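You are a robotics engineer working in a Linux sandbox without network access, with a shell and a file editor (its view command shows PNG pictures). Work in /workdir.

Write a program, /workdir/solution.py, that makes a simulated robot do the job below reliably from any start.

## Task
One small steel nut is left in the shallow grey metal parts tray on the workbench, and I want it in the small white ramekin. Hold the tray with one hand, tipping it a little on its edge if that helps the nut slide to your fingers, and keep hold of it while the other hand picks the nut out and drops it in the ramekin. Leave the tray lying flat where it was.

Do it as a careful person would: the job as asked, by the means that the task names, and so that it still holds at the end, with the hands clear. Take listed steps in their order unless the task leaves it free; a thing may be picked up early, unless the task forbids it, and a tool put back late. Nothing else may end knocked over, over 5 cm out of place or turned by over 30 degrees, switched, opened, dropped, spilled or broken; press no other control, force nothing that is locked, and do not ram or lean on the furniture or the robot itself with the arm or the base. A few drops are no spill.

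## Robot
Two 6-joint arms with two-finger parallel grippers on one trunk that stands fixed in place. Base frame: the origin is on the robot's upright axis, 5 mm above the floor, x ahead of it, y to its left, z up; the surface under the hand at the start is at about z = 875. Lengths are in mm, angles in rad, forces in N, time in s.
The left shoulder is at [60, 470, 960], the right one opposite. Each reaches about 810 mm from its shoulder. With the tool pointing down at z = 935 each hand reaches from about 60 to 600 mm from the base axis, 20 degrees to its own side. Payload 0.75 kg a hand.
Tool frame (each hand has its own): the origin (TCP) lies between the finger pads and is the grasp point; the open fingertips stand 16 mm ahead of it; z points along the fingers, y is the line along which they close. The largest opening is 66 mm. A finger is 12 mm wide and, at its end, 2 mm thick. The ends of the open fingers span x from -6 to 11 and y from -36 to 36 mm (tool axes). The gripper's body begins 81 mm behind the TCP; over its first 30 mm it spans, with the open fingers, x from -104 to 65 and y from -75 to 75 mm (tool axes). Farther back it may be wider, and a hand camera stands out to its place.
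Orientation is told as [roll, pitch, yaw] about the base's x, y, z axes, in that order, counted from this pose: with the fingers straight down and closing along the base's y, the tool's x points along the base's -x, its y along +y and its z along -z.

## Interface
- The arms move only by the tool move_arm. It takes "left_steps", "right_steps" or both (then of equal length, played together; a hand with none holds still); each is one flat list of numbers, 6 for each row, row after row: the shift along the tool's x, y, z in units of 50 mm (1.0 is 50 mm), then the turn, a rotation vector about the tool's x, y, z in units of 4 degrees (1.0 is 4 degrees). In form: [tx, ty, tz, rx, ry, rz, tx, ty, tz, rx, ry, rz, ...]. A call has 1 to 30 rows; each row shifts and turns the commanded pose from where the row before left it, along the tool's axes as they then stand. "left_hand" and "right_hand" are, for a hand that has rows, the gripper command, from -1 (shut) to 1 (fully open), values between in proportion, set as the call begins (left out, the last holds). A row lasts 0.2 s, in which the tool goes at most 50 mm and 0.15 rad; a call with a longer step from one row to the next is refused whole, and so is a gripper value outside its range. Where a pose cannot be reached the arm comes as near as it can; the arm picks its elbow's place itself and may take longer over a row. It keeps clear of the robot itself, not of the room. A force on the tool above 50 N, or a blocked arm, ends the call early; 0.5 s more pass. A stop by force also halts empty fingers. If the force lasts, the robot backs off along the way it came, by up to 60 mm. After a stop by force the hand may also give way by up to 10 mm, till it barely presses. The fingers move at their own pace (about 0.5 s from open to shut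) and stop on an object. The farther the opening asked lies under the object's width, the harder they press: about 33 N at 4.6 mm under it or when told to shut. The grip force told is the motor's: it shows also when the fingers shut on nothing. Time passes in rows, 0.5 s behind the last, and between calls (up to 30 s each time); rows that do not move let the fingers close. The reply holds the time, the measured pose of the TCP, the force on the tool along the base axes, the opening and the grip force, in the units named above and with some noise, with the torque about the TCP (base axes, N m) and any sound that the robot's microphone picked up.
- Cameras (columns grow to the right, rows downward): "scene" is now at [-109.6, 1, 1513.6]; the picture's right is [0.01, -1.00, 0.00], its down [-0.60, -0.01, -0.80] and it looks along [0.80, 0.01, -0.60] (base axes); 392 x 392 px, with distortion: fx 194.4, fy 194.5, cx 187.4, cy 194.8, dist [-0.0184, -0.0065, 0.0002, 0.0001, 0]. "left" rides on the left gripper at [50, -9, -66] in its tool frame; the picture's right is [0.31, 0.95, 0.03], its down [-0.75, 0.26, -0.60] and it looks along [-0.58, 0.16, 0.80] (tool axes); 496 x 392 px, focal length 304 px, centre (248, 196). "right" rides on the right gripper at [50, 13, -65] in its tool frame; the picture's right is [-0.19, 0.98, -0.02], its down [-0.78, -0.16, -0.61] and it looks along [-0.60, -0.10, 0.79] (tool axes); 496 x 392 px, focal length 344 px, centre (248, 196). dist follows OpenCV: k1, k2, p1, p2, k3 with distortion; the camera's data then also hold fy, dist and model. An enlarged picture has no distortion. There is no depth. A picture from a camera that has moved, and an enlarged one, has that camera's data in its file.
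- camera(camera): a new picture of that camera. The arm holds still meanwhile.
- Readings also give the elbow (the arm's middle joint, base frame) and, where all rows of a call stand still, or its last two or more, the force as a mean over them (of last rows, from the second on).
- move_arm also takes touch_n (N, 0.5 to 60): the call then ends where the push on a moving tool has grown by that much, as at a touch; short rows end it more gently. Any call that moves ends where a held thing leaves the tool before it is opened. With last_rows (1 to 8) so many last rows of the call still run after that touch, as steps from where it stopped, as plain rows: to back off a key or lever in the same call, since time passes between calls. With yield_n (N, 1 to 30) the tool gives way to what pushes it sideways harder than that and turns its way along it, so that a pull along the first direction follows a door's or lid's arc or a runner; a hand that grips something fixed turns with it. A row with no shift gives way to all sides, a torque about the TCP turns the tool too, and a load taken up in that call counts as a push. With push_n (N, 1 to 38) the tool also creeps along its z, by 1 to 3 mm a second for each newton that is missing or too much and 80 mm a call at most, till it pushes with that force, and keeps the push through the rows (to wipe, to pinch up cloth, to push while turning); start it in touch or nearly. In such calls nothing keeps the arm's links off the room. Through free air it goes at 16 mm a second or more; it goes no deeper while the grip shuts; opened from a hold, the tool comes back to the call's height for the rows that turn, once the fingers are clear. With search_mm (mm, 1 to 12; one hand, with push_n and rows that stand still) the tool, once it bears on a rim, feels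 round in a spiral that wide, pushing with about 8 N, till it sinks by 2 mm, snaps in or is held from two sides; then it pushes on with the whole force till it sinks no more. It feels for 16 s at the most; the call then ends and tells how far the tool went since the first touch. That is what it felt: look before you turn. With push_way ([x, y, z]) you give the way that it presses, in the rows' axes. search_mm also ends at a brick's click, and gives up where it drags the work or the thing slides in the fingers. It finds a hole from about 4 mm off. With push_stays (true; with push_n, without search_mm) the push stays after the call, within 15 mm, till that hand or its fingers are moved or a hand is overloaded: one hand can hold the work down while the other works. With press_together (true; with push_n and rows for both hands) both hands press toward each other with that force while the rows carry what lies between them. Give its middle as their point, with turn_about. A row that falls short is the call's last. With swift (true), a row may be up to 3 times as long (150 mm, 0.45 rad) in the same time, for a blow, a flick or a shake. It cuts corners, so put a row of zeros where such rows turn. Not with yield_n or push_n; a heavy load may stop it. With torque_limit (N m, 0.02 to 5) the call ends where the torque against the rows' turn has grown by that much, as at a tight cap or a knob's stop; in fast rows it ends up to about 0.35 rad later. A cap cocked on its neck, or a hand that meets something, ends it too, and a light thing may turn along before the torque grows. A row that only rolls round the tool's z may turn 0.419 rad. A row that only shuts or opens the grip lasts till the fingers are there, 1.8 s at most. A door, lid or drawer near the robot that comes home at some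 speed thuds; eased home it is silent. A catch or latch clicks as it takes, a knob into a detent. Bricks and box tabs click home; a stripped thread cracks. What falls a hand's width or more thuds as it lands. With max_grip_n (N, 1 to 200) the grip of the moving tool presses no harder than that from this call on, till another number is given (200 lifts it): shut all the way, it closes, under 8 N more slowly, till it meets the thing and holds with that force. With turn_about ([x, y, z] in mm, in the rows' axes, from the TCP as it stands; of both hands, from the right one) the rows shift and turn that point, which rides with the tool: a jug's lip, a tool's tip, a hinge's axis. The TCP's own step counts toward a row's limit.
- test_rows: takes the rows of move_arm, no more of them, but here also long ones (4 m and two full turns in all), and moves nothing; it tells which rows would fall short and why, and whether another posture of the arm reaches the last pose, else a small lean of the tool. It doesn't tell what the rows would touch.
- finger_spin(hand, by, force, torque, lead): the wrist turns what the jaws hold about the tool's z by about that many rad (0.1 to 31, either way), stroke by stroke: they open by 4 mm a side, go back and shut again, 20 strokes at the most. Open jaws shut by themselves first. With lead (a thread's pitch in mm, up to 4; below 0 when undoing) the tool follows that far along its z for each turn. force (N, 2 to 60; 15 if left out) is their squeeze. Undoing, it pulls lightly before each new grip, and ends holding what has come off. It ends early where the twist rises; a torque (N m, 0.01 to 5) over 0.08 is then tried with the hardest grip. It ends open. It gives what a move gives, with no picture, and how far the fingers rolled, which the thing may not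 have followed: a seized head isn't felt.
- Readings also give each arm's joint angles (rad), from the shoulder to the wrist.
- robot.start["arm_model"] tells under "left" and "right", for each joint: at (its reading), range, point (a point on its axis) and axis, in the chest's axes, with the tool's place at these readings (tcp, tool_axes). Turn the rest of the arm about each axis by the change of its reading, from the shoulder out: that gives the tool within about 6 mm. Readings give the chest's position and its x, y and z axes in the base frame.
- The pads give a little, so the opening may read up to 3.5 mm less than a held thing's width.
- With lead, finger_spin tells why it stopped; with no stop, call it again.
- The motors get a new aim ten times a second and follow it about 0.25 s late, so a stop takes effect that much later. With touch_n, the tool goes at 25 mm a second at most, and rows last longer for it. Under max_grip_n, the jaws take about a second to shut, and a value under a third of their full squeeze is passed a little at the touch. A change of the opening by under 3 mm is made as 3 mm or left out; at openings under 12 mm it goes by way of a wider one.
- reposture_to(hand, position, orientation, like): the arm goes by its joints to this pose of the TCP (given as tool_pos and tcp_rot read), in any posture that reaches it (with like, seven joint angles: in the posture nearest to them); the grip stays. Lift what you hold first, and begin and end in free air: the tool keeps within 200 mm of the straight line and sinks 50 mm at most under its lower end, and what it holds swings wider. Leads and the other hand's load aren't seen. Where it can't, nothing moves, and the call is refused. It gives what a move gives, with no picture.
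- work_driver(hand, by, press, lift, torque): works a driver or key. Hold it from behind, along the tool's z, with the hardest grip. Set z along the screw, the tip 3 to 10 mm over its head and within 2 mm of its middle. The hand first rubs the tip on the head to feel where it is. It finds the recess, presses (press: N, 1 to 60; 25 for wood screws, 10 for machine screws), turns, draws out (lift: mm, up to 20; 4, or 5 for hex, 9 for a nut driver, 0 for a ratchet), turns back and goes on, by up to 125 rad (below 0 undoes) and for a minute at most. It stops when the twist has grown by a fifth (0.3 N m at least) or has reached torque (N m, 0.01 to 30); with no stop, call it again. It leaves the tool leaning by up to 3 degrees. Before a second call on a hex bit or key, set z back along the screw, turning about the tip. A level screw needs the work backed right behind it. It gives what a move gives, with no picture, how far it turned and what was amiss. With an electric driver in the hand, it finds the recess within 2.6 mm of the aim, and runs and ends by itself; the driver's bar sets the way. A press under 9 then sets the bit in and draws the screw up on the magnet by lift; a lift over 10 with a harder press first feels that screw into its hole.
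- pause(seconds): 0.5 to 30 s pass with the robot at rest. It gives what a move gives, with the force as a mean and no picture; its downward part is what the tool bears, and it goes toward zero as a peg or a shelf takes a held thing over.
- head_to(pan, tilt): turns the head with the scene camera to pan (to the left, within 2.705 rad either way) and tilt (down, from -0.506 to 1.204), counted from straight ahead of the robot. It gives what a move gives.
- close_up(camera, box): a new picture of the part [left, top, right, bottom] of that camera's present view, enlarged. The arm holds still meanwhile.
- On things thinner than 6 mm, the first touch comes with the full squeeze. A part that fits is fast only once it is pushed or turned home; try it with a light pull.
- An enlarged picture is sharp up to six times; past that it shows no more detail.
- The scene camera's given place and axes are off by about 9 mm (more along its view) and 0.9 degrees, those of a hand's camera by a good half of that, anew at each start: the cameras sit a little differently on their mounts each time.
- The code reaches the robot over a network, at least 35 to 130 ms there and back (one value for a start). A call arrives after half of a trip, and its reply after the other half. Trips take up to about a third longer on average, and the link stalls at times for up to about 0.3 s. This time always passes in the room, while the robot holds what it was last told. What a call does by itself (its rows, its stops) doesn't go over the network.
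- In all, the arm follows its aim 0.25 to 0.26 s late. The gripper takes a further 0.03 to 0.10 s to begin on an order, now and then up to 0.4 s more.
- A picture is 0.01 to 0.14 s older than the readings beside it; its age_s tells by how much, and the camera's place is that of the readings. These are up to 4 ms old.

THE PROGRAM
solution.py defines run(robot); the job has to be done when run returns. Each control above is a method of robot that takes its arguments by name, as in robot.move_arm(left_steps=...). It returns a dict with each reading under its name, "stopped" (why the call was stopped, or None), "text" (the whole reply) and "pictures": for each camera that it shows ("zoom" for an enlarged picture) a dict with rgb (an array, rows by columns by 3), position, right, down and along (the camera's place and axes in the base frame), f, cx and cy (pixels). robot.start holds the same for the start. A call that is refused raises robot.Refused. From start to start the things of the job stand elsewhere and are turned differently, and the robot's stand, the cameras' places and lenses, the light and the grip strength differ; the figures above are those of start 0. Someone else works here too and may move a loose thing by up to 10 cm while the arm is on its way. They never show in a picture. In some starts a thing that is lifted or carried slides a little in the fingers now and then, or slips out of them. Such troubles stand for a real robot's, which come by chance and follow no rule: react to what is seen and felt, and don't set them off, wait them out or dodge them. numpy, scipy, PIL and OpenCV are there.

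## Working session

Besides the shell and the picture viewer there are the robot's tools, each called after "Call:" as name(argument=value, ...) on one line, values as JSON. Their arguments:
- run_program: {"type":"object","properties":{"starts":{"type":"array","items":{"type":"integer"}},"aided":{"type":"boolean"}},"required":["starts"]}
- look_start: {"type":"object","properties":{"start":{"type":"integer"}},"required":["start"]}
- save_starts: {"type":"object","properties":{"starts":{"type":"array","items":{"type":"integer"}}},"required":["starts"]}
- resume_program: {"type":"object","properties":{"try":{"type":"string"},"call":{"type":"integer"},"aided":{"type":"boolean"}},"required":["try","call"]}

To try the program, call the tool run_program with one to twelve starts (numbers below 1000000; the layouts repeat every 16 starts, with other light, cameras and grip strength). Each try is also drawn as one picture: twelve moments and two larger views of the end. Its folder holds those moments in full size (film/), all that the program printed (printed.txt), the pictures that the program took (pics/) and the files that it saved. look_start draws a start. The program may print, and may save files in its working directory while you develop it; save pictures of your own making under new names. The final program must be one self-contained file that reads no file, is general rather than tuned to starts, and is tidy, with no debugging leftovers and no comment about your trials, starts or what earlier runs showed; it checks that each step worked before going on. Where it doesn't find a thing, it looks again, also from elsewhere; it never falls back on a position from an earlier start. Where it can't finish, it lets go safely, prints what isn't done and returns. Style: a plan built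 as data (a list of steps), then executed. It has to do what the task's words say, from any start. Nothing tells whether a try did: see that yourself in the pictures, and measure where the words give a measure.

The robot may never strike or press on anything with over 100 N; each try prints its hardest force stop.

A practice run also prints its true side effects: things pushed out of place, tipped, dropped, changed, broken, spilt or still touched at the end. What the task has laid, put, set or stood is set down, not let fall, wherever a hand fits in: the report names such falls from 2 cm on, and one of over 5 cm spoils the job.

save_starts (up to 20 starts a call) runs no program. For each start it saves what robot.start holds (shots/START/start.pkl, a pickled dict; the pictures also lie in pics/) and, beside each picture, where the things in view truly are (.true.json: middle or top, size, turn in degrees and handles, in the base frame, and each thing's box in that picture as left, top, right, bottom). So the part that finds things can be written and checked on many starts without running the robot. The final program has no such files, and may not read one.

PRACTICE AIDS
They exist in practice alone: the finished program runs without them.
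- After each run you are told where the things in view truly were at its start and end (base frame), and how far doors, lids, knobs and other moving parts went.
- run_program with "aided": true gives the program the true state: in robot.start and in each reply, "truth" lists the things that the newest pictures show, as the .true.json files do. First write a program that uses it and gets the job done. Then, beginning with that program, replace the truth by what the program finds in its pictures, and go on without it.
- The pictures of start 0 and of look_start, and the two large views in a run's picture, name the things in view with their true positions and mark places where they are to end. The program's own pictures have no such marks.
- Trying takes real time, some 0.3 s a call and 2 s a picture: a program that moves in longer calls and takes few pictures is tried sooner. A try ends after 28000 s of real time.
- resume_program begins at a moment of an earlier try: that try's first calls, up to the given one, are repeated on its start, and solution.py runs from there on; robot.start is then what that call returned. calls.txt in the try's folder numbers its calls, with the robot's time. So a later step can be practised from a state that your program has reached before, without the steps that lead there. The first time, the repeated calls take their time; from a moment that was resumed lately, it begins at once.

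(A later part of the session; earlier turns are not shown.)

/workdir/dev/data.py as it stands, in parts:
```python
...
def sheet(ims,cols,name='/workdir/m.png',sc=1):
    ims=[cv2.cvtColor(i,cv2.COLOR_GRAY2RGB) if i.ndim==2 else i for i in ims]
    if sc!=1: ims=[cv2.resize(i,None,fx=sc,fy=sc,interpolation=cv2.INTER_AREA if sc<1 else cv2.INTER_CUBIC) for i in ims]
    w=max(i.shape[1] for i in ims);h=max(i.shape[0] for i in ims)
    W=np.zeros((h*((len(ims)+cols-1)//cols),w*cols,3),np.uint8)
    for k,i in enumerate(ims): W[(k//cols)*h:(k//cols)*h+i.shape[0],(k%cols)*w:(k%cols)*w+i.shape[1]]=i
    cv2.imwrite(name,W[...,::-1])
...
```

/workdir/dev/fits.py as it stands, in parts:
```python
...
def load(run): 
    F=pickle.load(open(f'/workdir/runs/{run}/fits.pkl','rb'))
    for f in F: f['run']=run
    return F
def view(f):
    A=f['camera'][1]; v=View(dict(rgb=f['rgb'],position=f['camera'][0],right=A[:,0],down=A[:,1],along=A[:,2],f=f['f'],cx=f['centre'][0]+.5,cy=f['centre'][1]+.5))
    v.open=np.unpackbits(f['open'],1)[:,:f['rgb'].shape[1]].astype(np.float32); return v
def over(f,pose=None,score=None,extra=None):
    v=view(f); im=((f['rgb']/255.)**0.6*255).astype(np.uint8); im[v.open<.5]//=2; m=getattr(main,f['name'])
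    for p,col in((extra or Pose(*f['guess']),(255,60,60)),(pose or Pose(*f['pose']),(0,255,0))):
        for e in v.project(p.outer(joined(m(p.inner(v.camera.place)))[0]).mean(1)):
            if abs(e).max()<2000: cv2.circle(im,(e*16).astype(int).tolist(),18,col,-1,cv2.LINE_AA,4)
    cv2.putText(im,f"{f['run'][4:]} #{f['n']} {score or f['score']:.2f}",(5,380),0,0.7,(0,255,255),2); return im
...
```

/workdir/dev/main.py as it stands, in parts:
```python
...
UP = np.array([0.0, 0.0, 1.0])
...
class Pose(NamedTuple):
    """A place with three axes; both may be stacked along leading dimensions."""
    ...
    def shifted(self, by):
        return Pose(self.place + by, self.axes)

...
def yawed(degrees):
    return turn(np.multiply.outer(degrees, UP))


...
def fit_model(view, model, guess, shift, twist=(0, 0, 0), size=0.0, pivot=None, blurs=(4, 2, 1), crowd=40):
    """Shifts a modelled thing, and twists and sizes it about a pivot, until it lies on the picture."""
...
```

Call:
run_program(starts=[400,401,403,404,412,415], aided=true)

```text
start 400: the program ran to its end; ended at 180 s after 147 calls; force stops 0; side effects: none; picture: runs/015_start400/film.png
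truly, at the start (base frame, mm): bolt tray middle [574.0, -62.0, 890.0], turned -97.0 degrees; steel nut middle [578.0, -32.0, 882.0], turned -97.0 degrees; ramekin middle [421.0, 35.0, 896.0], turned 176.0 degrees; tin of beeswax middle [396.0, -154.0, 885.0], turned -92.0 degrees; boot brush middle [393.0, -283.0, 895.0], turned -87.0 degrees; empty ginger beer can middle [419.0, 344.0, 932.0], turned -141.0 degrees; empty lemonade can middle [414.0, 441.0, 932.0], turned -72.0 degrees; rubber boot middle [361.0, -525.0, 1061.0], turned -112.0 degrees
truly, at the end (base frame, mm): bolt tray middle [573.0, -67.0, 890.0], turned -97.0 degrees; steel nut middle [426.0, 31.0, 883.0], turned -129.0 degrees; ramekin middle [421.0, 35.0, 896.0], turned 176.0 degrees
truly, parts that move: can crusher ram slides from 0 (shut) to 122 (open) mm: -0 at the start, -0 to -0 on the way, -0 at the end; can crusher lever turns from 0 (shut) to 115 (open) degrees: -0 at the start, -0 to -0 on the way, -0 at the end
Setback: could not pick the nut up: the nut is not in the fingers.
Setback: could not drop the nut in the ramekin: probe.
Done: the nut is in the ramekin and the tray lies where it was.

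start 401: the program ran to its end; ended at 848 s after 502 calls; force stops 0; side effects: none; picture: runs/015_start401/film.png
truly, at the start (base frame, mm): bolt tray middle [530.0, 27.0, 896.0], turned -89.0 degrees; ramekin middle [424.0, 186.0, 902.0], turned -169.0 degrees; tin of beeswax middle [342.0, -88.0, 891.0], turned -91.0 degrees; empty ginger beer can middle [399.0, 359.0, 938.0], turned -66.0 degrees; boot brush middle [378.0, -239.0, 901.0], turned -49.0 degrees; empty lemonade can middle [302.0, 481.0, 938.0], turned -73.0 degrees; rubber boot middle [468.0, -454.0, 1067.0], turned -77.0 degrees; can crusher ram middle [525.0, 529.0, 1058.0], slid to -0.0 (shut 0.0, open 122.0); empty tonic can middle [356.0, 572.0, 938.0], turned -94.0 degrees; can crusher lever middle [571.0, 495.0, 1244.0], turned to -0.0 degrees (shut 0.0, open 115.0)
truly, at the end (base frame, mm): bolt tray middle [532.0, 27.0, 896.0], turned -89.0 degrees; steel nut middle [478.0, 154.0, 888.0], turned 146.0 degrees; ramekin middle [424.0, 186.0, 902.0], turned -169.0 degrees
truly, parts that move: can crusher ram slides from 0 (shut) to 122 (open) mm: -0 at the start, -0 to -0 on the way, -0 at the end; can crusher lever turns from 0 (shut) to 115 (open) degrees: -0 at the start, -0 to -0 on the way, -0 at the end
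Setback: could not pick the nut up: the nut is not where it was seen.
Setback: could not drop the nut in the ramekin: probe.
Setback: could not pick the nut up: the nut is not where it was seen.
Setback: could not pick the nut up: the nut is not where it was seen.
Setback: could not pick the nut up: the nut is not where it was seen.
Setback: could not pick the nut up: the nut is not where it was seen.
Setback: could not pick the nut up: the nut is not where it was seen.
Setback: could not pick the nut up: the nut is not where it was seen.
Setback: could not pick the nut up: the nut is not where it was seen.
Setback: could not pick the nut up: the nut is not where it was seen.
Setback: could not pick the nut up: the nut is not where it was seen.
Setback: could not pick the nut up: the nut is not where it was seen.
Setback: could not pick the nut up: the nut is not where it was seen.
Setback: could not pick the nut up: the nut is not where it was seen.
Setback: could not pick the nut up: the nut is not where it was seen.
Setback: could not pick the nut up: the nut is not where it was seen.
Not done: the nut is not in the ramekin.

start 403: the program ran to its end; ended at 533 s after 321 calls; force stops 0; side effects: none; picture: runs/015_start403/film.png
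truly, at the start (base frame, mm): bolt tray middle [546.0, -97.0, 896.0], turned -85.0 degrees; ramekin middle [383.0, 76.0, 902.0], turned 111.0 degrees; empty ginger beer can middle [277.0, 233.0, 939.0], turned -90.0 degrees; rubber boot middle [512.0, -570.0, 1067.0], turned -46.0 degrees; empty lemonade can middle [347.0, 331.0, 939.0], turned -128.0 degrees; can crusher ram middle [511.0, 403.0, 1059.0], slid to -0.0 (shut 0.0, open 122.0); boot brush middle [401.0, -386.0, 901.0], turned -63.0 degrees; can crusher lever middle [559.0, 372.0, 1244.0], turned to -0.0 degrees (shut 0.0, open 115.0); tin of beeswax middle [372.0, -237.0, 891.0], turned -106.0 degrees; medium jar of damson jam middle [700.0, -856.0, 1192.0], turned -70.0 degrees; empty tonic can middle [276.0, 491.0, 939.0], turned -93.0 degrees
truly, at the end (base frame, mm): bolt tray middle [546.0, -95.0, 896.0], turned -85.0 degrees; steel nut middle [484.0, -17.0, 889.0], turned -144.0 degrees; ramekin middle [383.0, 76.0, 902.0], turned 111.0 degrees; can crusher lever middle [559.0, 372.0, 1244.0], turned to -0.0 degrees (shut 0.0, open 115.0); empty ginger beer can middle [277.0, 233.0, 939.0], turned -90.0 degrees; can crusher ram middle [511.0, 403.0, 1059.0], slid to -0.0 (shut 0.0, open 122.0); empty lemonade can middle [347.0, 331.0, 939.0], turned -128.0 degrees
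truly, parts that move: can crusher ram slides from 0 (shut) to 122 (open) mm: -0 at the start, -0 to -0 on the way, -0 at the end; can crusher lever turns from 0 (shut) to 115 (open) degrees: -0 at the start, -0 to -0 on the way, -0 at the end
Setback: could not pick the nut up: it is out of reach.
Setback: could not drop the nut in the ramekin: probe.
Setback: the hands have no safe way to the things.
Setback: the hands have no safe way to the things.
Setback: could not find the things as planned: the nut has moved.
Setback: could not pick the nut up: the nut is not where it was seen.
Setback: could not pick the nut up: the nut is not in the fingers.
Setback: could not find the things as planned: the nut has moved.
Setback: could not pick the nut up: it is out of reach.
Setback: the hands have no safe way to the things.
Not done: the nut is not in the ramekin.

start 404: the program ran to its end; ended at 138 s after 101 calls; force stops 0; side effects: none; picture: runs/015_start404/film.png
truly, at the start (base frame, mm): bolt tray middle [613.0, -165.0, 890.0], turned -96.0 degrees; steel nut middle [616.0, -135.0, 882.0], turned -96.0 degrees; ramekin middle [517.0, 50.0, 896.0], turned 38.0 degrees; tin of beeswax middle [445.0, -300.0, 885.0], turned -41.0 degrees; empty ginger beer can middle [521.0, 198.0, 932.0], turned -92.0 degrees; boot brush middle [426.0, -405.0, 895.0], turned -100.0 degrees; empty lemonade can middle [491.0, 323.0, 932.0], turned -63.0 degrees; rubber boot middle [411.0, -609.0, 1061.0], turned -115.0 degrees
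truly, at the end (base frame, mm): bolt tray middle [611.0, -163.0, 890.0], turned -95.0 degrees; steel nut middle [524.0, 43.0, 883.0], turned -33.0 degrees; ramekin middle [517.0, 50.0, 896.0], turned 38.0 degrees
truly, parts that move: can crusher ram slides from 0 (shut) to 122 (open) mm: -0 at the start, -0 to -0 on the way, -0 at the end; can crusher lever turns from 0 (shut) to 115 (open) degrees: -0 at the start, -0 to -0 on the way, -0 at the end
Setback: could not drop the nut in the ramekin: probe.
Done: the nut is in the ramekin and the tray lies where it was.

start 412: the program ran to its end; ended at 147 s after 113 calls; force stops 0; side effects: none; picture: runs/015_start412/film.png
truly, at the start (base frame, mm): bolt tray middle [560.0, -46.0, 901.0], turned -94.0 degrees; ramekin middle [425.0, 178.0, 907.0], turned -135.0 degrees; empty ginger beer can middle [397.0, 280.0, 944.0], turned -89.0 degrees; rubber boot middle [449.0, -499.0, 1072.0], turned -138.0 degrees; tin of baked beans middle [596.0, -817.0, 877.0], turned -79.0 degrees; tin of beeswax middle [366.0, -174.0, 896.0], turned -98.0 degrees; tin of baked beans middle [591.0, -911.0, 877.0], turned -102.0 degrees; empty lemonade can middle [417.0, 461.0, 944.0], turned -118.0 degrees; sixteen millimetre spanner middle [713.0, -587.0, 889.0], turned -117.0 degrees; tin of sweetcorn middle [698.0, -830.0, 877.0], turned -116.0 degrees
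truly, at the end (base frame, mm): bolt tray middle [559.0, -46.0, 901.0], turned -94.0 degrees; steel nut middle [423.0, 186.0, 895.0], turned -92.0 degrees; ramekin middle [419.0, 185.0, 907.0], turned -134.0 degrees
truly, parts that move: can crusher ram slides from 0 (shut) to 122 (open) mm: -0 at the start, -0 to -0 on the way, -0 at the end; can crusher lever turns from 0 (shut) to 115 (open) degrees: -0 at the start, -0 to -0 on the way, -0 at the end
Setback: could not drop the nut in the ramekin: probe.
Done: the nut is in the ramekin and the tray lies where it was.

start 415: the program ran to its end; ended at 790 s after 474 calls; force stops 0; side effects: none; picture: runs/015_start415/film.png
truly, at the start (base frame, mm): bolt tray middle [593.0, -123.0, 891.0], turned -84.0 degrees; steel nut middle [589.0, -93.0, 883.0], turned -84.0 degrees; ramekin middle [405.0, 35.0, 897.0], turned 136.0 degrees; empty ginger beer can middle [436.0, 193.0, 933.0], turned -52.0 degrees; empty lemonade can middle [348.0, 287.0, 933.0], turned -91.0 degrees; tin of beeswax middle [422.0, -270.0, 886.0], turned -112.0 degrees; boot brush middle [492.0, -388.0, 896.0], turned -87.0 degrees; can crusher ram middle [541.0, 376.0, 1053.0], slid to -0.0 (shut 0.0, open 122.0); empty tonic can middle [356.0, 459.0, 933.0], turned -105.0 degrees; can crusher lever middle [590.0, 346.0, 1238.0], turned to -0.0 degrees (shut 0.0, open 115.0); rubber boot middle [501.0, -604.0, 1062.0], turned -64.0 degrees
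truly, at the end (base frame, mm): bolt tray middle [594.0, -122.0, 891.0], turned -84.0 degrees; steel nut middle [461.0, 17.0, 879.0], turned 147.0 degrees; ramekin middle [405.0, 35.0, 897.0], turned 136.0 degrees; can crusher lever middle [590.0, 346.0, 1238.0], turned to -0.0 degrees (shut 0.0, open 115.0); empty lemonade can middle [348.0, 287.0, 933.0], turned -91.0 degrees; can crusher ram middle [541.0, 376.0, 1053.0], slid to -0.0 (shut 0.0, open 122.0)
truly, parts that move: can crusher ram slides from 0 (shut) to 122 (open) mm: -0 at the start, -0 to -0 on the way, -0 at the end; can crusher lever turns from 0 (shut) to 115 (open) degrees: -0 at the start, -0 to -0 on the way, -0 at the end
Setback: could not drop the nut in the ramekin: probe.
Setback: could not find the nut: the nut is not to be seen.
Setback: could not pick the nut up: the nut is not where it was seen.
Setback: could not pick the nut up: the nut is not where it was seen.
Setback: could not pick the nut up: the nut is not where it was seen.
Setback: could not pick the nut up: the nut is not where it was seen.
Setback: could not pick the nut up: the nut is not where it was seen.
Setback: could not pick the nut up: the nut is not where it was seen.
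Setback: could not pick the nut up: the nut is not where it was seen.
Setback: could not pick the nut up: the nut is not where it was seen.
Setback: could not pick the nut up: the nut is not where it was seen.
Setback: could not pick the nut up: the nut is not where it was seen.
Setback: could not pick the nut up: the nut is not where it was seen.
Setback: could not pick the nut up: the nut is not where it was seen.
Not done: the nut is not in the ramekin.
```

```bash
cd /workdir/runs; f(){ sed -n "/PROBE/,\$p" 015_start$1/log.txt | grep -v "STEP\|fit \|shift\| to \[\|option" | awk '!/ nut hole/ || /0\.[2-9]/' | cut -c1-150 | head -$2; }; echo 401; f 401 14; echo 415; f 415 26; echo 403; f 403 34
```

```text
401
PROBE lets go at [-85.8 123.4  80.3] [441.5 166.4 946.8]
    TRUE steel nut [478. 154. 888.] 146.0 90 rel [-52. 127.  -8.]
SETBACK could not drop the nut in the ramekin: probe
    #79 nut hole 0.16 back 0.09 side 0.22 corn 0.22 [-50.8 129.8   0. ] 19
  HEADINGS left [-102.1  -62.1  -22.1]
    #82 nut hole 0.19 back 0.22 side 0.10 corn 0.10 [-51.6 -75.4   4. ] 202
    #82 nut hole 0.14 back 0.22 side 0.12 corn 0.10 [-53.1 -71.5   4. ] 198
    #88 nut hole 0.27 back 0.32 side 0.32 corn 0.47 [-52.4 127.7   0. ] 19
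  STANCE right [-21.8 -97.    9.4] 1/22 slide [0.3 0.3 0. ] pick -31/6 drop -28/21 tray [529.9  44.7 866.6] ram [424.4 205.6 866.6]
SETBACK could not pick the nut up: the nut is not where it was seen
    #106 nut hole 0.15 back 0.09 side 0.21 corn 0.20 [-49.8 129.3   0. ] 21
  HEADINGS left [-102.1  -62.1  -22.1]
    #116 nut hole 0.24 back 0.30 side 0.30 corn 0.44 [-53.  127.6   0. ] 19
  STANCE right [-21.8 -97.1   9.4] 1/22 slide [0.7 0.3 0. ] pick -26/7 drop -41/21 tray [530.2  44.8 866.6] ram [424.4 205.5 866.6]
415
PROBE lets go at [-79.2  72.7  73.5] [455.8  24.6 958.3]
    TRUE steel nut [462.  17. 879.] 147.0 180 rel [-85.  56. -12.]
SETBACK could not drop the nut in the ramekin: probe
  HEADINGS left [-66.4 -46.4 -26.4]
  HEADINGS left [-122.1  -52.1   17.9]
    #73 nut hole 0.13 back 0.19 side 0.14 corn 0.14 [-82.   60.9   0. ] 17
    #76 nut hole 0.13 back 0.11 side 0.15 corn 0.14 [-140.8   59.4    5. ] -11
SETBACK could not find the nut: the nut is not to be seen
    TRUE bolt tray [ 590. -114.  891.] -83.0 0 rel [0. 0. 0.]
    TRUE bolt tray [ 594. -122.  891.] -83.0 0 rel [0. 0. 0.]
    #95 nut hole 0.10 back 0.07 side 0.08 corn 0.09 [-45.3  90.8   4. ] 112
  HEADINGS right [-16.7  43.3  93.3]
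    #106 nut hole 0.12 back 0.25 side 0.16 corn 0.18 [-115.7  147.5    0. ] 22
  HEADINGS right [ -3.9  66.1 126.1]
    #109 nut hole 0.08 back 0.07 side 0.09 corn 0.11 [-170.4  146.6    5. ] -10
    #109 nut hole 0.09 back 0.05 side 0.11 corn 0.25 [ 44.2 -79.2   4. ] 294
    #112 nut hole 0.12 back 0.29 side 0.19 corn 0.16 [-119.   152.9    0. ] 17
  STANCE right [-22.8 -98.   13. ] 7/25 slide [-0.4  1.9  0. ] pick -35/11 drop -56/19 tray [ 591.9 -121.1  884.8] ram [399.5  34.3 884.8]
    TRUE bolt tray [ 593. -117.  891.] -83.0 0 rel [0. 0. 0.]
SETBACK could not pick the nut up: the nut is not where it was seen
    #138 nut hole 0.09 back 0.06 side 0.08 corn 0.09 [ 62.2 -40.9   4. ] 274
  HEADINGS left []
  HEADINGS left [-122.1  -52.1   17.9]
    #143 nut hole 0.12 back 0.30 side 0.13 corn 0.10 [-116.2  148.5    0. ] 16
  STANCE right [ -23.7 -102.     8.9] 7/24 slide [ 9.  -2.3  0. ] pick -35/15 drop -50/17 tray [ 589.9 -115.3  884.8] ram [399.4  34.3 884.8]
    TRUE bolt tray [ 600. -119.  891.] -82.0 0 rel [0. 0. 0.]
403
PROBE lets go at [-56.9  84.9  71.4] [453.1  25.2 944.3]
    TRUE steel nut [467.  16. 889.] -148.0 180 rel [-56.  78.  -7.]
SETBACK could not drop the nut in the ramekin: probe
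    #61 nut hole 0.09 back 0.05 side 0.09 corn 0.09 [-45.1  90.7   4. ] 61
  HEADINGS left [-69.1 -49.1 -39.1]
    #66 nut hole 0.16 back 0.30 side 0.20 corn 0.14 [-53.2  81.1   4. ] 60
    #66 nut hole 0.15 back 0.34 side 0.24 corn 0.27 [-53.2  81.1   4. ] 60
    TRUE bolt tray [538. -88. 896.] -84.0 0 rel [0. 0. 0.]
    TRUE steel nut [478. -14. 889.] -145.0 180 rel [-60.  74.  -7.]
    TRUE bolt tray [546. -99. 896.] -85.0 0 rel [0. 0. 0.]
    TRUE steel nut [488. -24. 889.] -145.0 180 rel [-58.  75.  -7.]
  HEADINGS right [-11.9  48.1 108.1]
    #87 nut hole 0.15 back 0.25 side 0.18 corn 0.20 [-54.9  79.4   4. ] 104
    #87 nut hole 0.14 back 0.27 side 0.16 corn 0.21 [-54.9  79.4   4. ] 104
    #90 nut hole 0.11 back 0.15 side 0.21 corn 0.21 [-54.2  68.3   4. ] 113
    #90 nut hole 0.10 back 0.13 side 0.21 corn 0.21 [-54.3  68.2   4. ] 113
    #93 nut hole 0.15 back 0.22 side 0.19 corn 0.20 [-50.5  73.4   4. ] 111
    #93 nut hole 0.15 back 0.21 side 0.19 corn 0.20 [-50.6  73.4   4. ] 111
  HEADINGS right [ 20.3  70.3 120.3]
    #96 nut hole 0.07 back 0.02 side 0.08 corn 0.07 [34.  90.3  4. ] 166
    #100 nut hole 0.10 back 0.07 side 0.09 corn 0.09 [-50.2  96.4   4. ] 94
    #100 nut hole 0.12 back 0.09 side 0.11 corn 0.17 [-160.9  221.4    5. ] -8
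  HEADINGS left []
  HEADINGS left [-121.  -51.   19.]
    #110 nut hole 0.13 back 0.14 side 0.13 corn 0.21 [-156.3  159.7    5. ] -9
  HEADINGS right [-11.9  48.1 108.1]
    #123 nut hole 0.13 back 0.24 side 0.17 corn 0.24 [-56.8  80.2   4. ] 102
    #123 nut hole 0.13 back 0.25 side 0.17 corn 0.25 [-56.8  79.9   4. ] 102
    #126 nut hole 0.15 back 0.13 side 0.22 corn 0.21 [-56.3  69.6   4. ] 110
    #126 nut hole 0.15 back 0.12 side 0.23 corn 0.21 [ 81.4 110.6   0. ] 201
    #129 nut hole 0.16 back 0.29 side 0.23 corn 0.21 [-50.5  74.3   4. ] 110
    #129 nut hole 0.14 back 0.12 side 0.20 corn 0.19 [-155.9  214.6    5. ] -17
    #129 nut hole 0.15 back 0.26 side 0.22 corn 0.20 [-50.4  74.3   4. ] 110
  STANCE right [  2.7 -98.   13. ] 5/10 slide [-114.5   26.     0. ] pick -109/11 drop -57/23 tray [538.4 -95.5 872.9] ram [374.7  81.9 872.9]
```

```bash
cd /workdir/runs; grep -B9 -A3 "TRUE ramekin" 015_start412/log.txt | cut -c1-150 | head -50; grep -m1 -B8 "out of reach" 015_start403/log.txt | cut -c1-150;  grep -m1 STANCE 015_start403/log.txt; grep -m1 -B9 "not in the fingers" 015_start400/log.txt | cut -c1-150
```

```text
    #72 fit <lambda> 0.43 [-5.2  1.5  2. ] [0. 0. 0.]
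    #72 fit tray_model 0.59 [ 7.2 -0.2 -4.6] [ 1.  -1.7  0. ]
        shift [  1.9  -1.8 -17.2] twist [ 1.8  0.5 -0.6]
    #73 left to [444.9 129.6 950. ] err [  3.5  -0.5 -16.8] F [ 16. -15.   2.] w 25.9 d 501
    #74 nut hole 0.50 back 0.43 side 0.32 corn 0.30 [-95.2 136.6   0. ] 27
    #75 left to [449.7 124.8 916.5] err [1.1 2.  3.5] F [ 14. -12.   2.] w 25.9 d 491
    #76 nut hole 0.52 back 0.40 side 0.36 corn 0.33 [-96.2 136.3   0. ] 27
    #77 left to [454.1 119.6 892.6] err [ 0.5 -2.6 18.5] F [ 2. -1.  7.] w 25.9 d 489
    #78 left to [454.1 119.6 892.6] err [-1.6 -1.1 -3.1] F [-9.  8.  1.] w 25.9 d 488
    TRUE ramekin [424. 180. 907.] -134.0 0 rel [-117.  206.    6.]
    #79 nut hole 0.59 back 0.48 side 0.44 corn 0.40 [-96.5 136.8   0. ] 26
    TRUE ramekin [421. 183. 907.] -134.0 0 rel [-120.  209.    6.]
    #80 left to [458.1 116.2 867.4] err [-0.4 -0.1  2.9] F [-3.  2. 10.] w 25.9 d 489
    TRUE bolt tray [539. -24. 901.] -95.0 0 rel [0. 0. 0.]
    #81 left to [458.1 116.2 861.4] err [ 0.6 -0.4  8.9] F [-1.  2. 21.] w 26.2 d 487
    TRUE steel nut [460. 110. 890.] -100.0 1 rel [-79. 134. -11.]
    TRUE steel nut [455. 116. 890.] -100.0 1 rel [-84. 140. -11.]
    #85 left to [459.6 109.9 895.7] err [ -4.3   6.5 -22.1] F [-8.  6. -5.] w 13.4 d 488
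    TRUE steel nut [446. 124. 938.] -101.0 1 rel [-93. 148.  37.]
    TRUE ramekin [419. 185. 907.] -134.0 0 rel [-120.  209.    6.]
    #86 left to [444.3 124.6 936.2] err [  1.7   0.1 -12.5] F [ 1. -0. -9.] w 13.4 d 489
    TRUE steel nut [445. 124. 954.] -102.0 1 rel [-94. 148.  53.]
    #87 left to [444.3 124.6 936.2] err [0.8 0.1 3.7] F [ 15. -13.   2.] w 13.4 d 488
    #21 fit ramekin_model 0.27 [-2.5  9.4  0. ] [0. 0. 0.]
    #23 fit ramekin_model 0.61 [-1.5  0.5  0. ] [0. 0. 0.]
    #24 nut hole 0.52 back 0.36 side 0.35 corn 0.42 [-0.3 29.1  4. ] 146
STEP pick the nut up
    #25 left to [ 402.8   29.4 1018.7] err [ 0.4 -3.  11.6] F [-19.  23. -12.] w 66.0 d 596
    #26 fit <lambda> 0.44 [-5.2  2.8  6.9] [0. 0. 0.]
    #26 fit tray_model 0.49 [-19.  -15.4  -8.9] [-2.1  3.4 -5.1]
        shift [ -8.5  -1.7 -13.2] twist [-5.  -0.6 -4.1]
SETBACK could not pick the nut up: it is out of reach
  STANCE right [ -2.7 -98.   13. ] 5/20 slide [-21.5  30.7   0. ] pick -50/32 drop -50/20 tray [538.1 -92.3 872.9] ram [374.6  81.9 872.9]
    #32 left to [524.5  17.3 897.8] err [ 0.6  0.2 13.7] F [-1. -0.  5.] w 32.0 d 561
    #33 left to [524.5  17.3 897.8] err [ 1.1  1.1 -5. ] F [-18.  17.  -3.] w 32.0 d 561
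    #34 nut hole 0.55 back 0.44 side 0.39 corn 0.31 [-8.  36.7  4. ] 84
    #35 left to [532.    9.4 876.5] err [-0.3  1.7 -0.7] F [-19.  20.  -2.] w 32.0 d 567
    #36 nut hole 0.57 back 0.45 side 0.33 corn 0.31 [-9.3 37.1  4. ] 82
    #37 left to [537.9   2.3 853.5] err [-0.   2.1  0.2] F [-20.  20.   0.] w 32.0 d 572
    #38 left to [537.9   2.3 847.5] err [ 3.7 -2.6  7.3] F [ 4. -4.  6.] w 32.0 d 572
    #39 nut hole 0.58 back 0.49 side 0.19 corn 0.18 [-4.9 35.4  4. ] 87
    TRUE steel nut [569. -15. 882.] -113.0 0 rel [24. 15. -8.]
SETBACK could not pick the nut up: the nut is not in the fingers
```

```bash
cd /workdir/runs; for s in 401 415; do sed -n "/PROBE/,\$p" 015_start$s/log.txt | grep -B4 -m2 "not where it was seen" | cut -c1-150; done; cd ../dev; cat > show.py <<'E'
from fits import *
import glob,json
# show.py scale run:n,n  (pictures by call number, from fits.pkl)
ims=[]
for a in sys.argv[2:]:
    run,ns=a.split(':'); F=load(run)
    for n in ns.split(','):
        c=[f for f in F if f['n']==int(n.rstrip('n')) and f['name']!='<lambda>' and (f['name']=='nut_model')==n.endswith('n')]
        if c: ims.append(over(max(c,key=lambda f:f['score'])))
        else: print('none',run,n)
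sheet(ims,min(len(ims),4 if float(sys.argv[1])<1 else 3),sc=float(sys.argv[1]))
E
```

```text
    #96 fit tray_model 0.57 [ -4.1 -14.3  -4.5] [-2.7  0.5 -3. ]
        shift [  3.6  16.6 -16.4] twist [-3.3  1.  -2.1]
    #97 left to [467.1 175.6 946.6] err [  4.   -2.1 -12.7] F [ 17. -14.   4.] w 25.2 d 536
    #98 nut hole 0.15 back 0.18 side 0.17 corn 0.17 [-45.5 124.9   0. ] 27
SETBACK could not pick the nut up: the nut is not where it was seen
--
    #124 fit tray_model 0.55 [ -3.8 -13.8  -5.3] [-2.7  0.6 -3.1]
        shift [  3.8  15.9 -16.5] twist [-3.4  0.6 -2.2]
    #125 left to [465.5 175.3 946.6] err [  1.5  -0.6 -14.9] F [ 21. -16.   3.] w 25.2 d 530
    #126 nut hole 0.12 back 0.13 side 0.17 corn 0.18 [-52.6 122.6   0. ] 23
SETBACK could not pick the nut up: the nut is not where it was seen
    #129 fit tray_model 0.53 [-4.4 -2.  -2. ] [-1.1  1.3 -0.6]
        shift [-3.4 -1.7  3.7] twist [-1.8 -0.4 -0.2]
    #130 left to [442.9  24.8 964.3] err [ 0.9  1.4 -0.4] F [-19.  21.  -7.] w 25.4 d 593
    #131 nut hole 0.10 back 0.04 side 0.13 corn 0.13 [-106.6  155.5    0. ] 24
SETBACK could not pick the nut up: the nut is not where it was seen
--
    #153 fit tray_model 0.53 [-3.  -3.1 -3.3] [-1.5  1.3 -1. ]
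        shift [-6.  -3.4  6.2] twist [-2.2 -0.1 -0.6]
    #154 left to [437.8  27.3 963.5] err [ -0.2  -2.5 -10.8] F [ 11. -14.   5.] w 25.4 d 573
    #155 nut hole 0.07 back 0.03 side 0.12 corn 0.10 [-108.6  170.4    0. ] 24
SETBACK could not pick the nut up: the nut is not where it was seen
```

```bash
cd /workdir/dev; python show.py 0.8 015_start401:88n,98n,126n 015_start415:73n,112n,131n,143n 015_start400:39n
```

```text
(no output)
```

View /workdir/m.png

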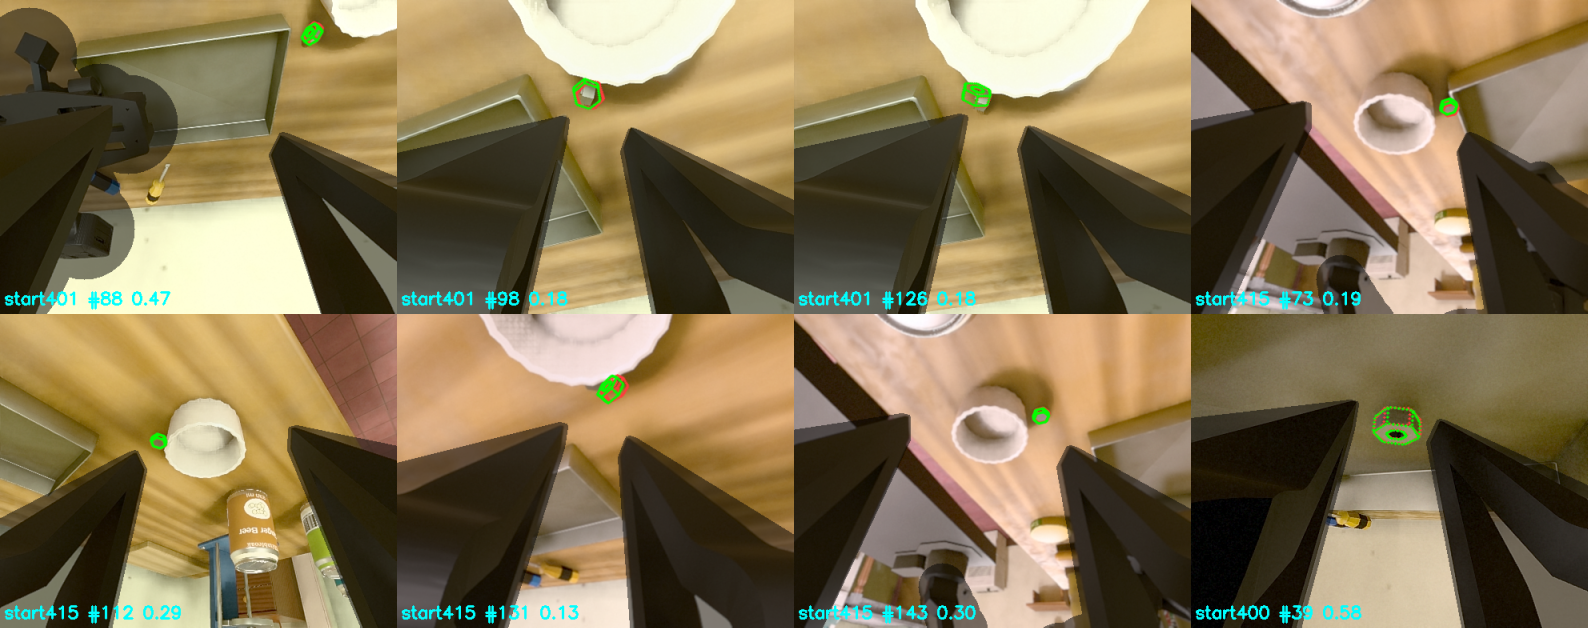

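```bash
cd /workdir/runs; sed -n "/PROBE/,\$p" 015_start403/log.txt | grep "option\|STANCE\|SETBACK\|TRUE steel" | cut -c1-125 | head -50; grep -m1 -B12 "not in the fingers" 015_start403/log.txt | cut -c1-130
```

```text
    TRUE steel nut [467.  16. 889.] -148.0 180 rel [-56.  78.  -7.]
SETBACK could not drop the nut in the ramekin: probe
  option right None 525 474
    TRUE steel nut [478. -14. 889.] -145.0 180 rel [-60.  74.  -7.]
    TRUE steel nut [488. -24. 889.] -145.0 180 rel [-58.  75.  -7.]
  option right 0 609 498
  option right 3 568 494
  option right 0 335 235
  option right 3 181 104
  STANCE right [  2.7 -98.   13. ] 5/10 slide [-114.5   26.     0. ] pick -109/11 drop -57/23 tray [538.4 -95.5 872.9] ram [3
    TRUE steel nut [393.   2. 889.] -148.0 180 rel [-49.  80.  -7.]
    TRUE steel nut [385.   4. 889.] -147.0 180 rel [-48.  80.  -7.]
SETBACK could not find the things as planned: the nut has moved
  option right None 127 118
  STANCE right [   1.7 -100.8    8. ] 6/10 slide [1.  0.1 0. ] pick -87/11 drop -52/19 tray [425.2 -70.9 872.9] ram [374.5  8
SETBACK could not pick the nut up: the nut is not where it was seen
    TRUE steel nut [383.   4. 889.] -147.0 180 rel [-50.  80.  -7.]
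  option right None 212 197
  STANCE right [  1.  -99.9   8.2] 7/10 slide [ 9.6 -1.   0. ] pick -86/8 drop -59/16 tray [424.1 -70.5 872.9] ram [374.5  81
    TRUE steel nut [390.   4. 889.] -146.0 180 rel [-49.  79.  -7.]
    TRUE steel nut [388.   4. 889.] -146.0 180 rel [-51.  79.  -7.]
    TRUE steel nut [379.   3. 889.] -144.0 180 rel [-54.  77.  -7.]
    TRUE steel nut [387.   3. 889.] -146.0 180 rel [-52.  79.  -7.]
    TRUE steel nut [389.   2. 889.] -146.0 180 rel [-52.  79.  -7.]
SETBACK could not pick the nut up: the nut is not in the fingers
    TRUE steel nut [389.   4. 889.] -147.0 180 rel [-52.  81.  -7.]
  option right None 294 178
  STANCE right [   1.5 -101.2    8. ] 6/10 slide [-158.2  -11.3    0. ] pick -107/-7 drop -40/22 tray [433.7 -70.8 872.9] ram
    TRUE steel nut [248.  -4. 889.] -149.0 180 rel [-44.  84.  -7.]
    TRUE steel nut [239.  -3. 889.] -148.0 180 rel [-45.  84.  -7.]
SETBACK could not find the things as planned: the nut has moved
    TRUE steel nut [471. -12. 889.] -143.0 180 rel [-65.  77.  -7.]
    TRUE steel nut [482. -16. 889.] -144.0 180 rel [-63.  79.  -7.]
  option right 0 443 343
  option right 3 366 264
  STANCE right [  6.1 -98.   13. ] 5/10 slide [-126.2   20.7    0. ] pick -21/-7 drop -52/19 tray [537.1 -91.3 872.9] ram [37
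    TRUE steel nut [483. -14. 889.] -145.0 180 rel [-62.  78.  -7.]
    TRUE steel nut [369.   1. 889.] -146.0 180 rel [-60.  79.  -7.]
    TRUE steel nut [362.   3. 889.] -146.0 180 rel [-60.  80.  -7.]
SETBACK could not pick the nut up: it is out of reach
    TRUE steel nut [360.   3. 889.] -145.0 180 rel [-62.  80.  -7.]
  option right None 531 434
    TRUE steel nut [469. -14. 889.] -143.0 180 rel [-65.  76.  -7.]
    TRUE steel nut [483. -17. 889.] -144.0 180 rel [-63.  78.  -7.]
    TRUE steel nut [387.   3. 889.] -146.0 180 rel [-52.  79.  -7.]
    #199 left to [374.5  17.6 926.9] err [ -5.5  -2.  -22.8] F [-1.  2. -8.] w 25.3 d 565
    #200 left to [374.5  17.6 926.9] err [-1.  -0.3  2.7] F [ 2. -4. -7.] w 25.3 d 566
    #201 left to [362.2  19.6 956.8] err [ 4.5  2.1 -1.6] F [-0.  2. -9.] w 25.3 d 573
    #202 nut hole 0.14 back 0.30 side 0.17 corn 0.19 [-48.6  85.7   4. ] 29
    #203 left to [376.3  17.8 922.2] err [-3.1 -1.3 28.4] F [ 1. -2.  5.] w 25.3 d 572
    #204 left to [376.3  17.8 922.2] err [ 0.3 -0.2 -2.3] F [-6.  6.  0.] w 25.3 d 571
    #205 nut hole 0.15 back 0.27 side 0.15 corn 0.19 [-48.2  86.3   4. ] 28
    #206 left to [376.9  14.8 897.4] err [1.5 0.4 2.3] F [ 3. -4.  6.] w 25.3 d 567
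    TRUE bolt tray [441. -77. 896.] -86.0 0 rel [0. 0. 0.]
    TRUE steel nut [389.   2. 889.] -146.0 180 rel [-52.  79.  -7.]
    #208 left to [377.1  11.9 871.7] err [ 3.3 -1.5 12.7] F [ 10. -10.  21.] w 25.6 d 561
SETBACK could not pick the nut up: the nut is not in the fingers
```

```bash
cd /workdir/dev; cat > t25.py <<'E'
from fits import *
import glob,os,re
vec=lambda s:[np.array(x.split(),float) for x in re.findall(r'\[([-\d. ]+)\]',s)]
out=[];ims=[]
for run in sorted(os.path.basename(r) for r in glob.glob('../runs/01[0125]_*')):
    L=open(f'../runs/{run}/log.txt').read().splitlines(); F=load(run)
    k=next(i for i,l in enumerate(L) if 'STEP drop' in l or 'not in the fingers' in l or i==len(L)-1)
    j=max(i for i in range(k) if re.search(r'#\d+ nut',L[i])); n=int(re.search(r'#(\d+)',L[j])[1])
    if ' to ' not in L[j-1]: continue
    f=max([f for f in F if f['n']==n and f['name']=='nut_model'],key=lambda f:f['score'])
    a,e,Fo=vec(L[j-1])[:3]; h,l=map(float,re.search(r'pick (-?\d+)/(-?\d+)',[x for x in L[:k] if 'STANCE' in x][-1]).groups())
    m=(a+e-f['pose'][0])@yawed(h); w=[re.search(r' w ([\d.]+)',x)[1] for x in L[j+1:k+3] if ' w ' in x][:1]
    out.append(f"{run[2:3]}/{run[9:]} {m[0]:.1f} {m[1]:.1f} l{l:.0f} Fz{Fo[2]:.0f} w{w[0]}"+(' FAIL' if 'fingers' in L[k] else ''))
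for i in range(0,len(out),4): print(' | '.join(out[i:i+4]))
E
python t25.py
```

```text
0/106 3.0 1.9 l30 Fz4 w14.2 | 0/201 -0.2 2.0 l30 Fz4 w14.4 | 0/202 1.9 3.3 l30 Fz3 w12.9 | 0/203 -1.8 2.5 l30 Fz2 w16.4
0/205 -1.9 0.3 l27 Fz5 w14.7 | 0/206 2.2 -0.2 l24 Fz5 w16.6 | 0/209 2.5 2.7 l29 Fz3 w13.5 | 0/210 -2.9 0.0 l23 Fz5 w14.6
0/211 3.0 0.6 l30 Fz3 w16.1 | 0/214 -0.7 0.8 l23 Fz4 w14.7 | 0/215 2.2 0.4 l30 Fz6 w14.9 | 0/4 -3.4 1.1 l30 Fz0 w14.8
1/209 -0.7 -0.0 l23 Fz3 w14.5 | 1/301 -2.1 0.2 l28 Fz4 w15.5 | 1/302 0.1 0.7 l4 Fz13 w0.0 FAIL | 1/303 -2.9 -0.1 l30 Fz4 w13.8
1/304 -0.0 1.7 l30 Fz14 w14.3 | 1/305 -2.6 -1.2 l23 Fz5 w14.2 | 1/306 2.3 -1.1 l23 Fz6 w14.8 | 1/307 1.1 3.5 l30 Fz0 w16.1
1/308 2.0 -0.1 l30 Fz-0 w16.6 | 1/309 0.5 0.7 l22 Fz4 w15.6 | 1/310 -2.4 0.2 l23 Fz3 w14.4 | 2/400 -2.7 1.0 l30 Fz11 w14.4
2/401 1.1 0.7 l22 Fz4 w14.4 | 2/403 1.4 2.6 l30 Fz1 w16.2 | 2/404 -2.4 3.1 l30 Fz3 w14.8 | 2/406 0.0 -4.3 l4 Fz14 w14.5
2/410 1.2 0.4 l30 Fz4 w14.3 | 2/412 -3.5 -2.4 l30 Fz12 w13.4 | 2/415 -0.6 -2.3 l30 Fz4 w13.6 | 5/400 -0.1 -0.6 l32 Fz6 w0.0 FAIL
5/401 0.4 2.3 l33 Fz8 w14.3 | 5/403 -0.1 1.0 l32 Fz2 w15.8 | 5/404 -1.4 2.6 l32 Fz2 w14.8 | 5/412 0.2 0.5 l31 Fz2 w13.4
5/415 2.5 0.2 l33 Fz1 w13.4
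```

```bash
cd /workdir/dev; cat > t26.py <<'E'
from fits import *
import glob,os,re
vec=lambda s:[np.array(x.split(),float) for x in re.findall(r'\[([-\d. ]+)\]',s)]
al=main.align; last=[0]
def rec(*a):
    b,s=al(*a); last[0]=b; return b,s
main.align=rec
out=[]
for run in sorted(os.path.basename(r) for r in glob.glob('../runs/01[125]_*')):
    L=open(f'../runs/{run}/log.txt').read().splitlines(); F=load(run)
    k=next(i for i,l in enumerate(L) if 'STEP drop' in l or 'not in the fingers' in l or i==len(L)-1)
    J=[i for i in range(k) if re.search(r'#\d+ nut',L[i])][-4:]; sz=[]
    for j in J:
        n=int(re.search(r'#(\d+)',L[j])[1]); f=max([f for f in F if f['n']==n and f['name']=='nut_model'],key=lambda f:f['score'])
        p=Pose(*f['pose']).shifted(UP*3.25*(run<'015')); main.fit_model(view(f),nut_model,p,(1.5,1.5,0),(0,0,5),.15,None,(2,1),30); sz.append(round(100*last[0][6]))
    M=[vec(x)[:3] for x in L[J[2]-1:J[3]] if ' to [' in x]; z0=f['pose'][0][2]-3.25*(run>='015')
    out.append(f"{run[2:3]}/{run[9:]} size{sz} "+' '.join(f"z{a[2]+e[2]-z0:.0f}F{Fo[2]:.0f}" for a,e,Fo in M)+(' FAIL' if 'fingers' in L[k] else ''))
for i in range(0,len(out),2): print(' | '.join(out[i:i+2]))
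E
python t26.py
```

```text
1/209 size[-8, -8, -10, -8] z15F-1 z1F3 | 1/301 size[0, 0, 1, 0] z20F-1 z3F4
1/302 size[-3, -5, -8, -7] z24F6 z-3F16 z-4F13 FAIL | 1/303 size[-2, -2, -2, -2] z19F-3 z2F4
1/304 size[1, 0, -1, 4] z22F-2 z-1F3 z-1F14 | 1/305 size[-6, -6, -8, -7] z17F1 z2F5
1/306 size[-4, -4, -3, -9] z18F-1 z6F6 | 1/307 size[3, 3, 4, 4] z21F-4 z3F0
1/308 size[2, 3, 4, 3] z20F-2 z3F-0 | 1/309 size[-1, -1, -2, -3] z16F-0 z2F4
1/310 size[-10, -9, -10, -7] z15F-2 z1F3 | 2/400 size[-1, -2, -3, 5] z20F-2 z-2F2 z-4F11
2/401 size[-7, -7, -8, -7] z21F-2 z2F4 | 2/403 size[3, 3, 3, 3] z19F-4 z3F1
2/404 size[3, 2, 2, 4] z20F-1 z1F3 | 2/406 size[-8, -6, -6, -9] z21F6 z4F14
2/410 size[-7, -7, -6, -7] z21F-1 z3F4 | 2/412 size[-8, -9, -11, -4] z14F0 z-2F-2 z-3F12
2/415 size[-4, -4, -3, -3] z21F-2 z3F4 | 5/400 size[-1, -4, -5, -1] z19F-2 z-3F0 z-2F6 FAIL
5/401 size[-6, -7, -6, -7] z20F0 z3F8 | 5/403 size[1, 1, 1, 3] z20F-2 z1F2
5/404 size[4, 4, 3, 3] z19F-2 z2F2 | 5/412 size[-4, -4, -4, -5] z18F-2 z2F2
5/415 size[-3, -3, -4, -4] z17F-0 z3F1
```

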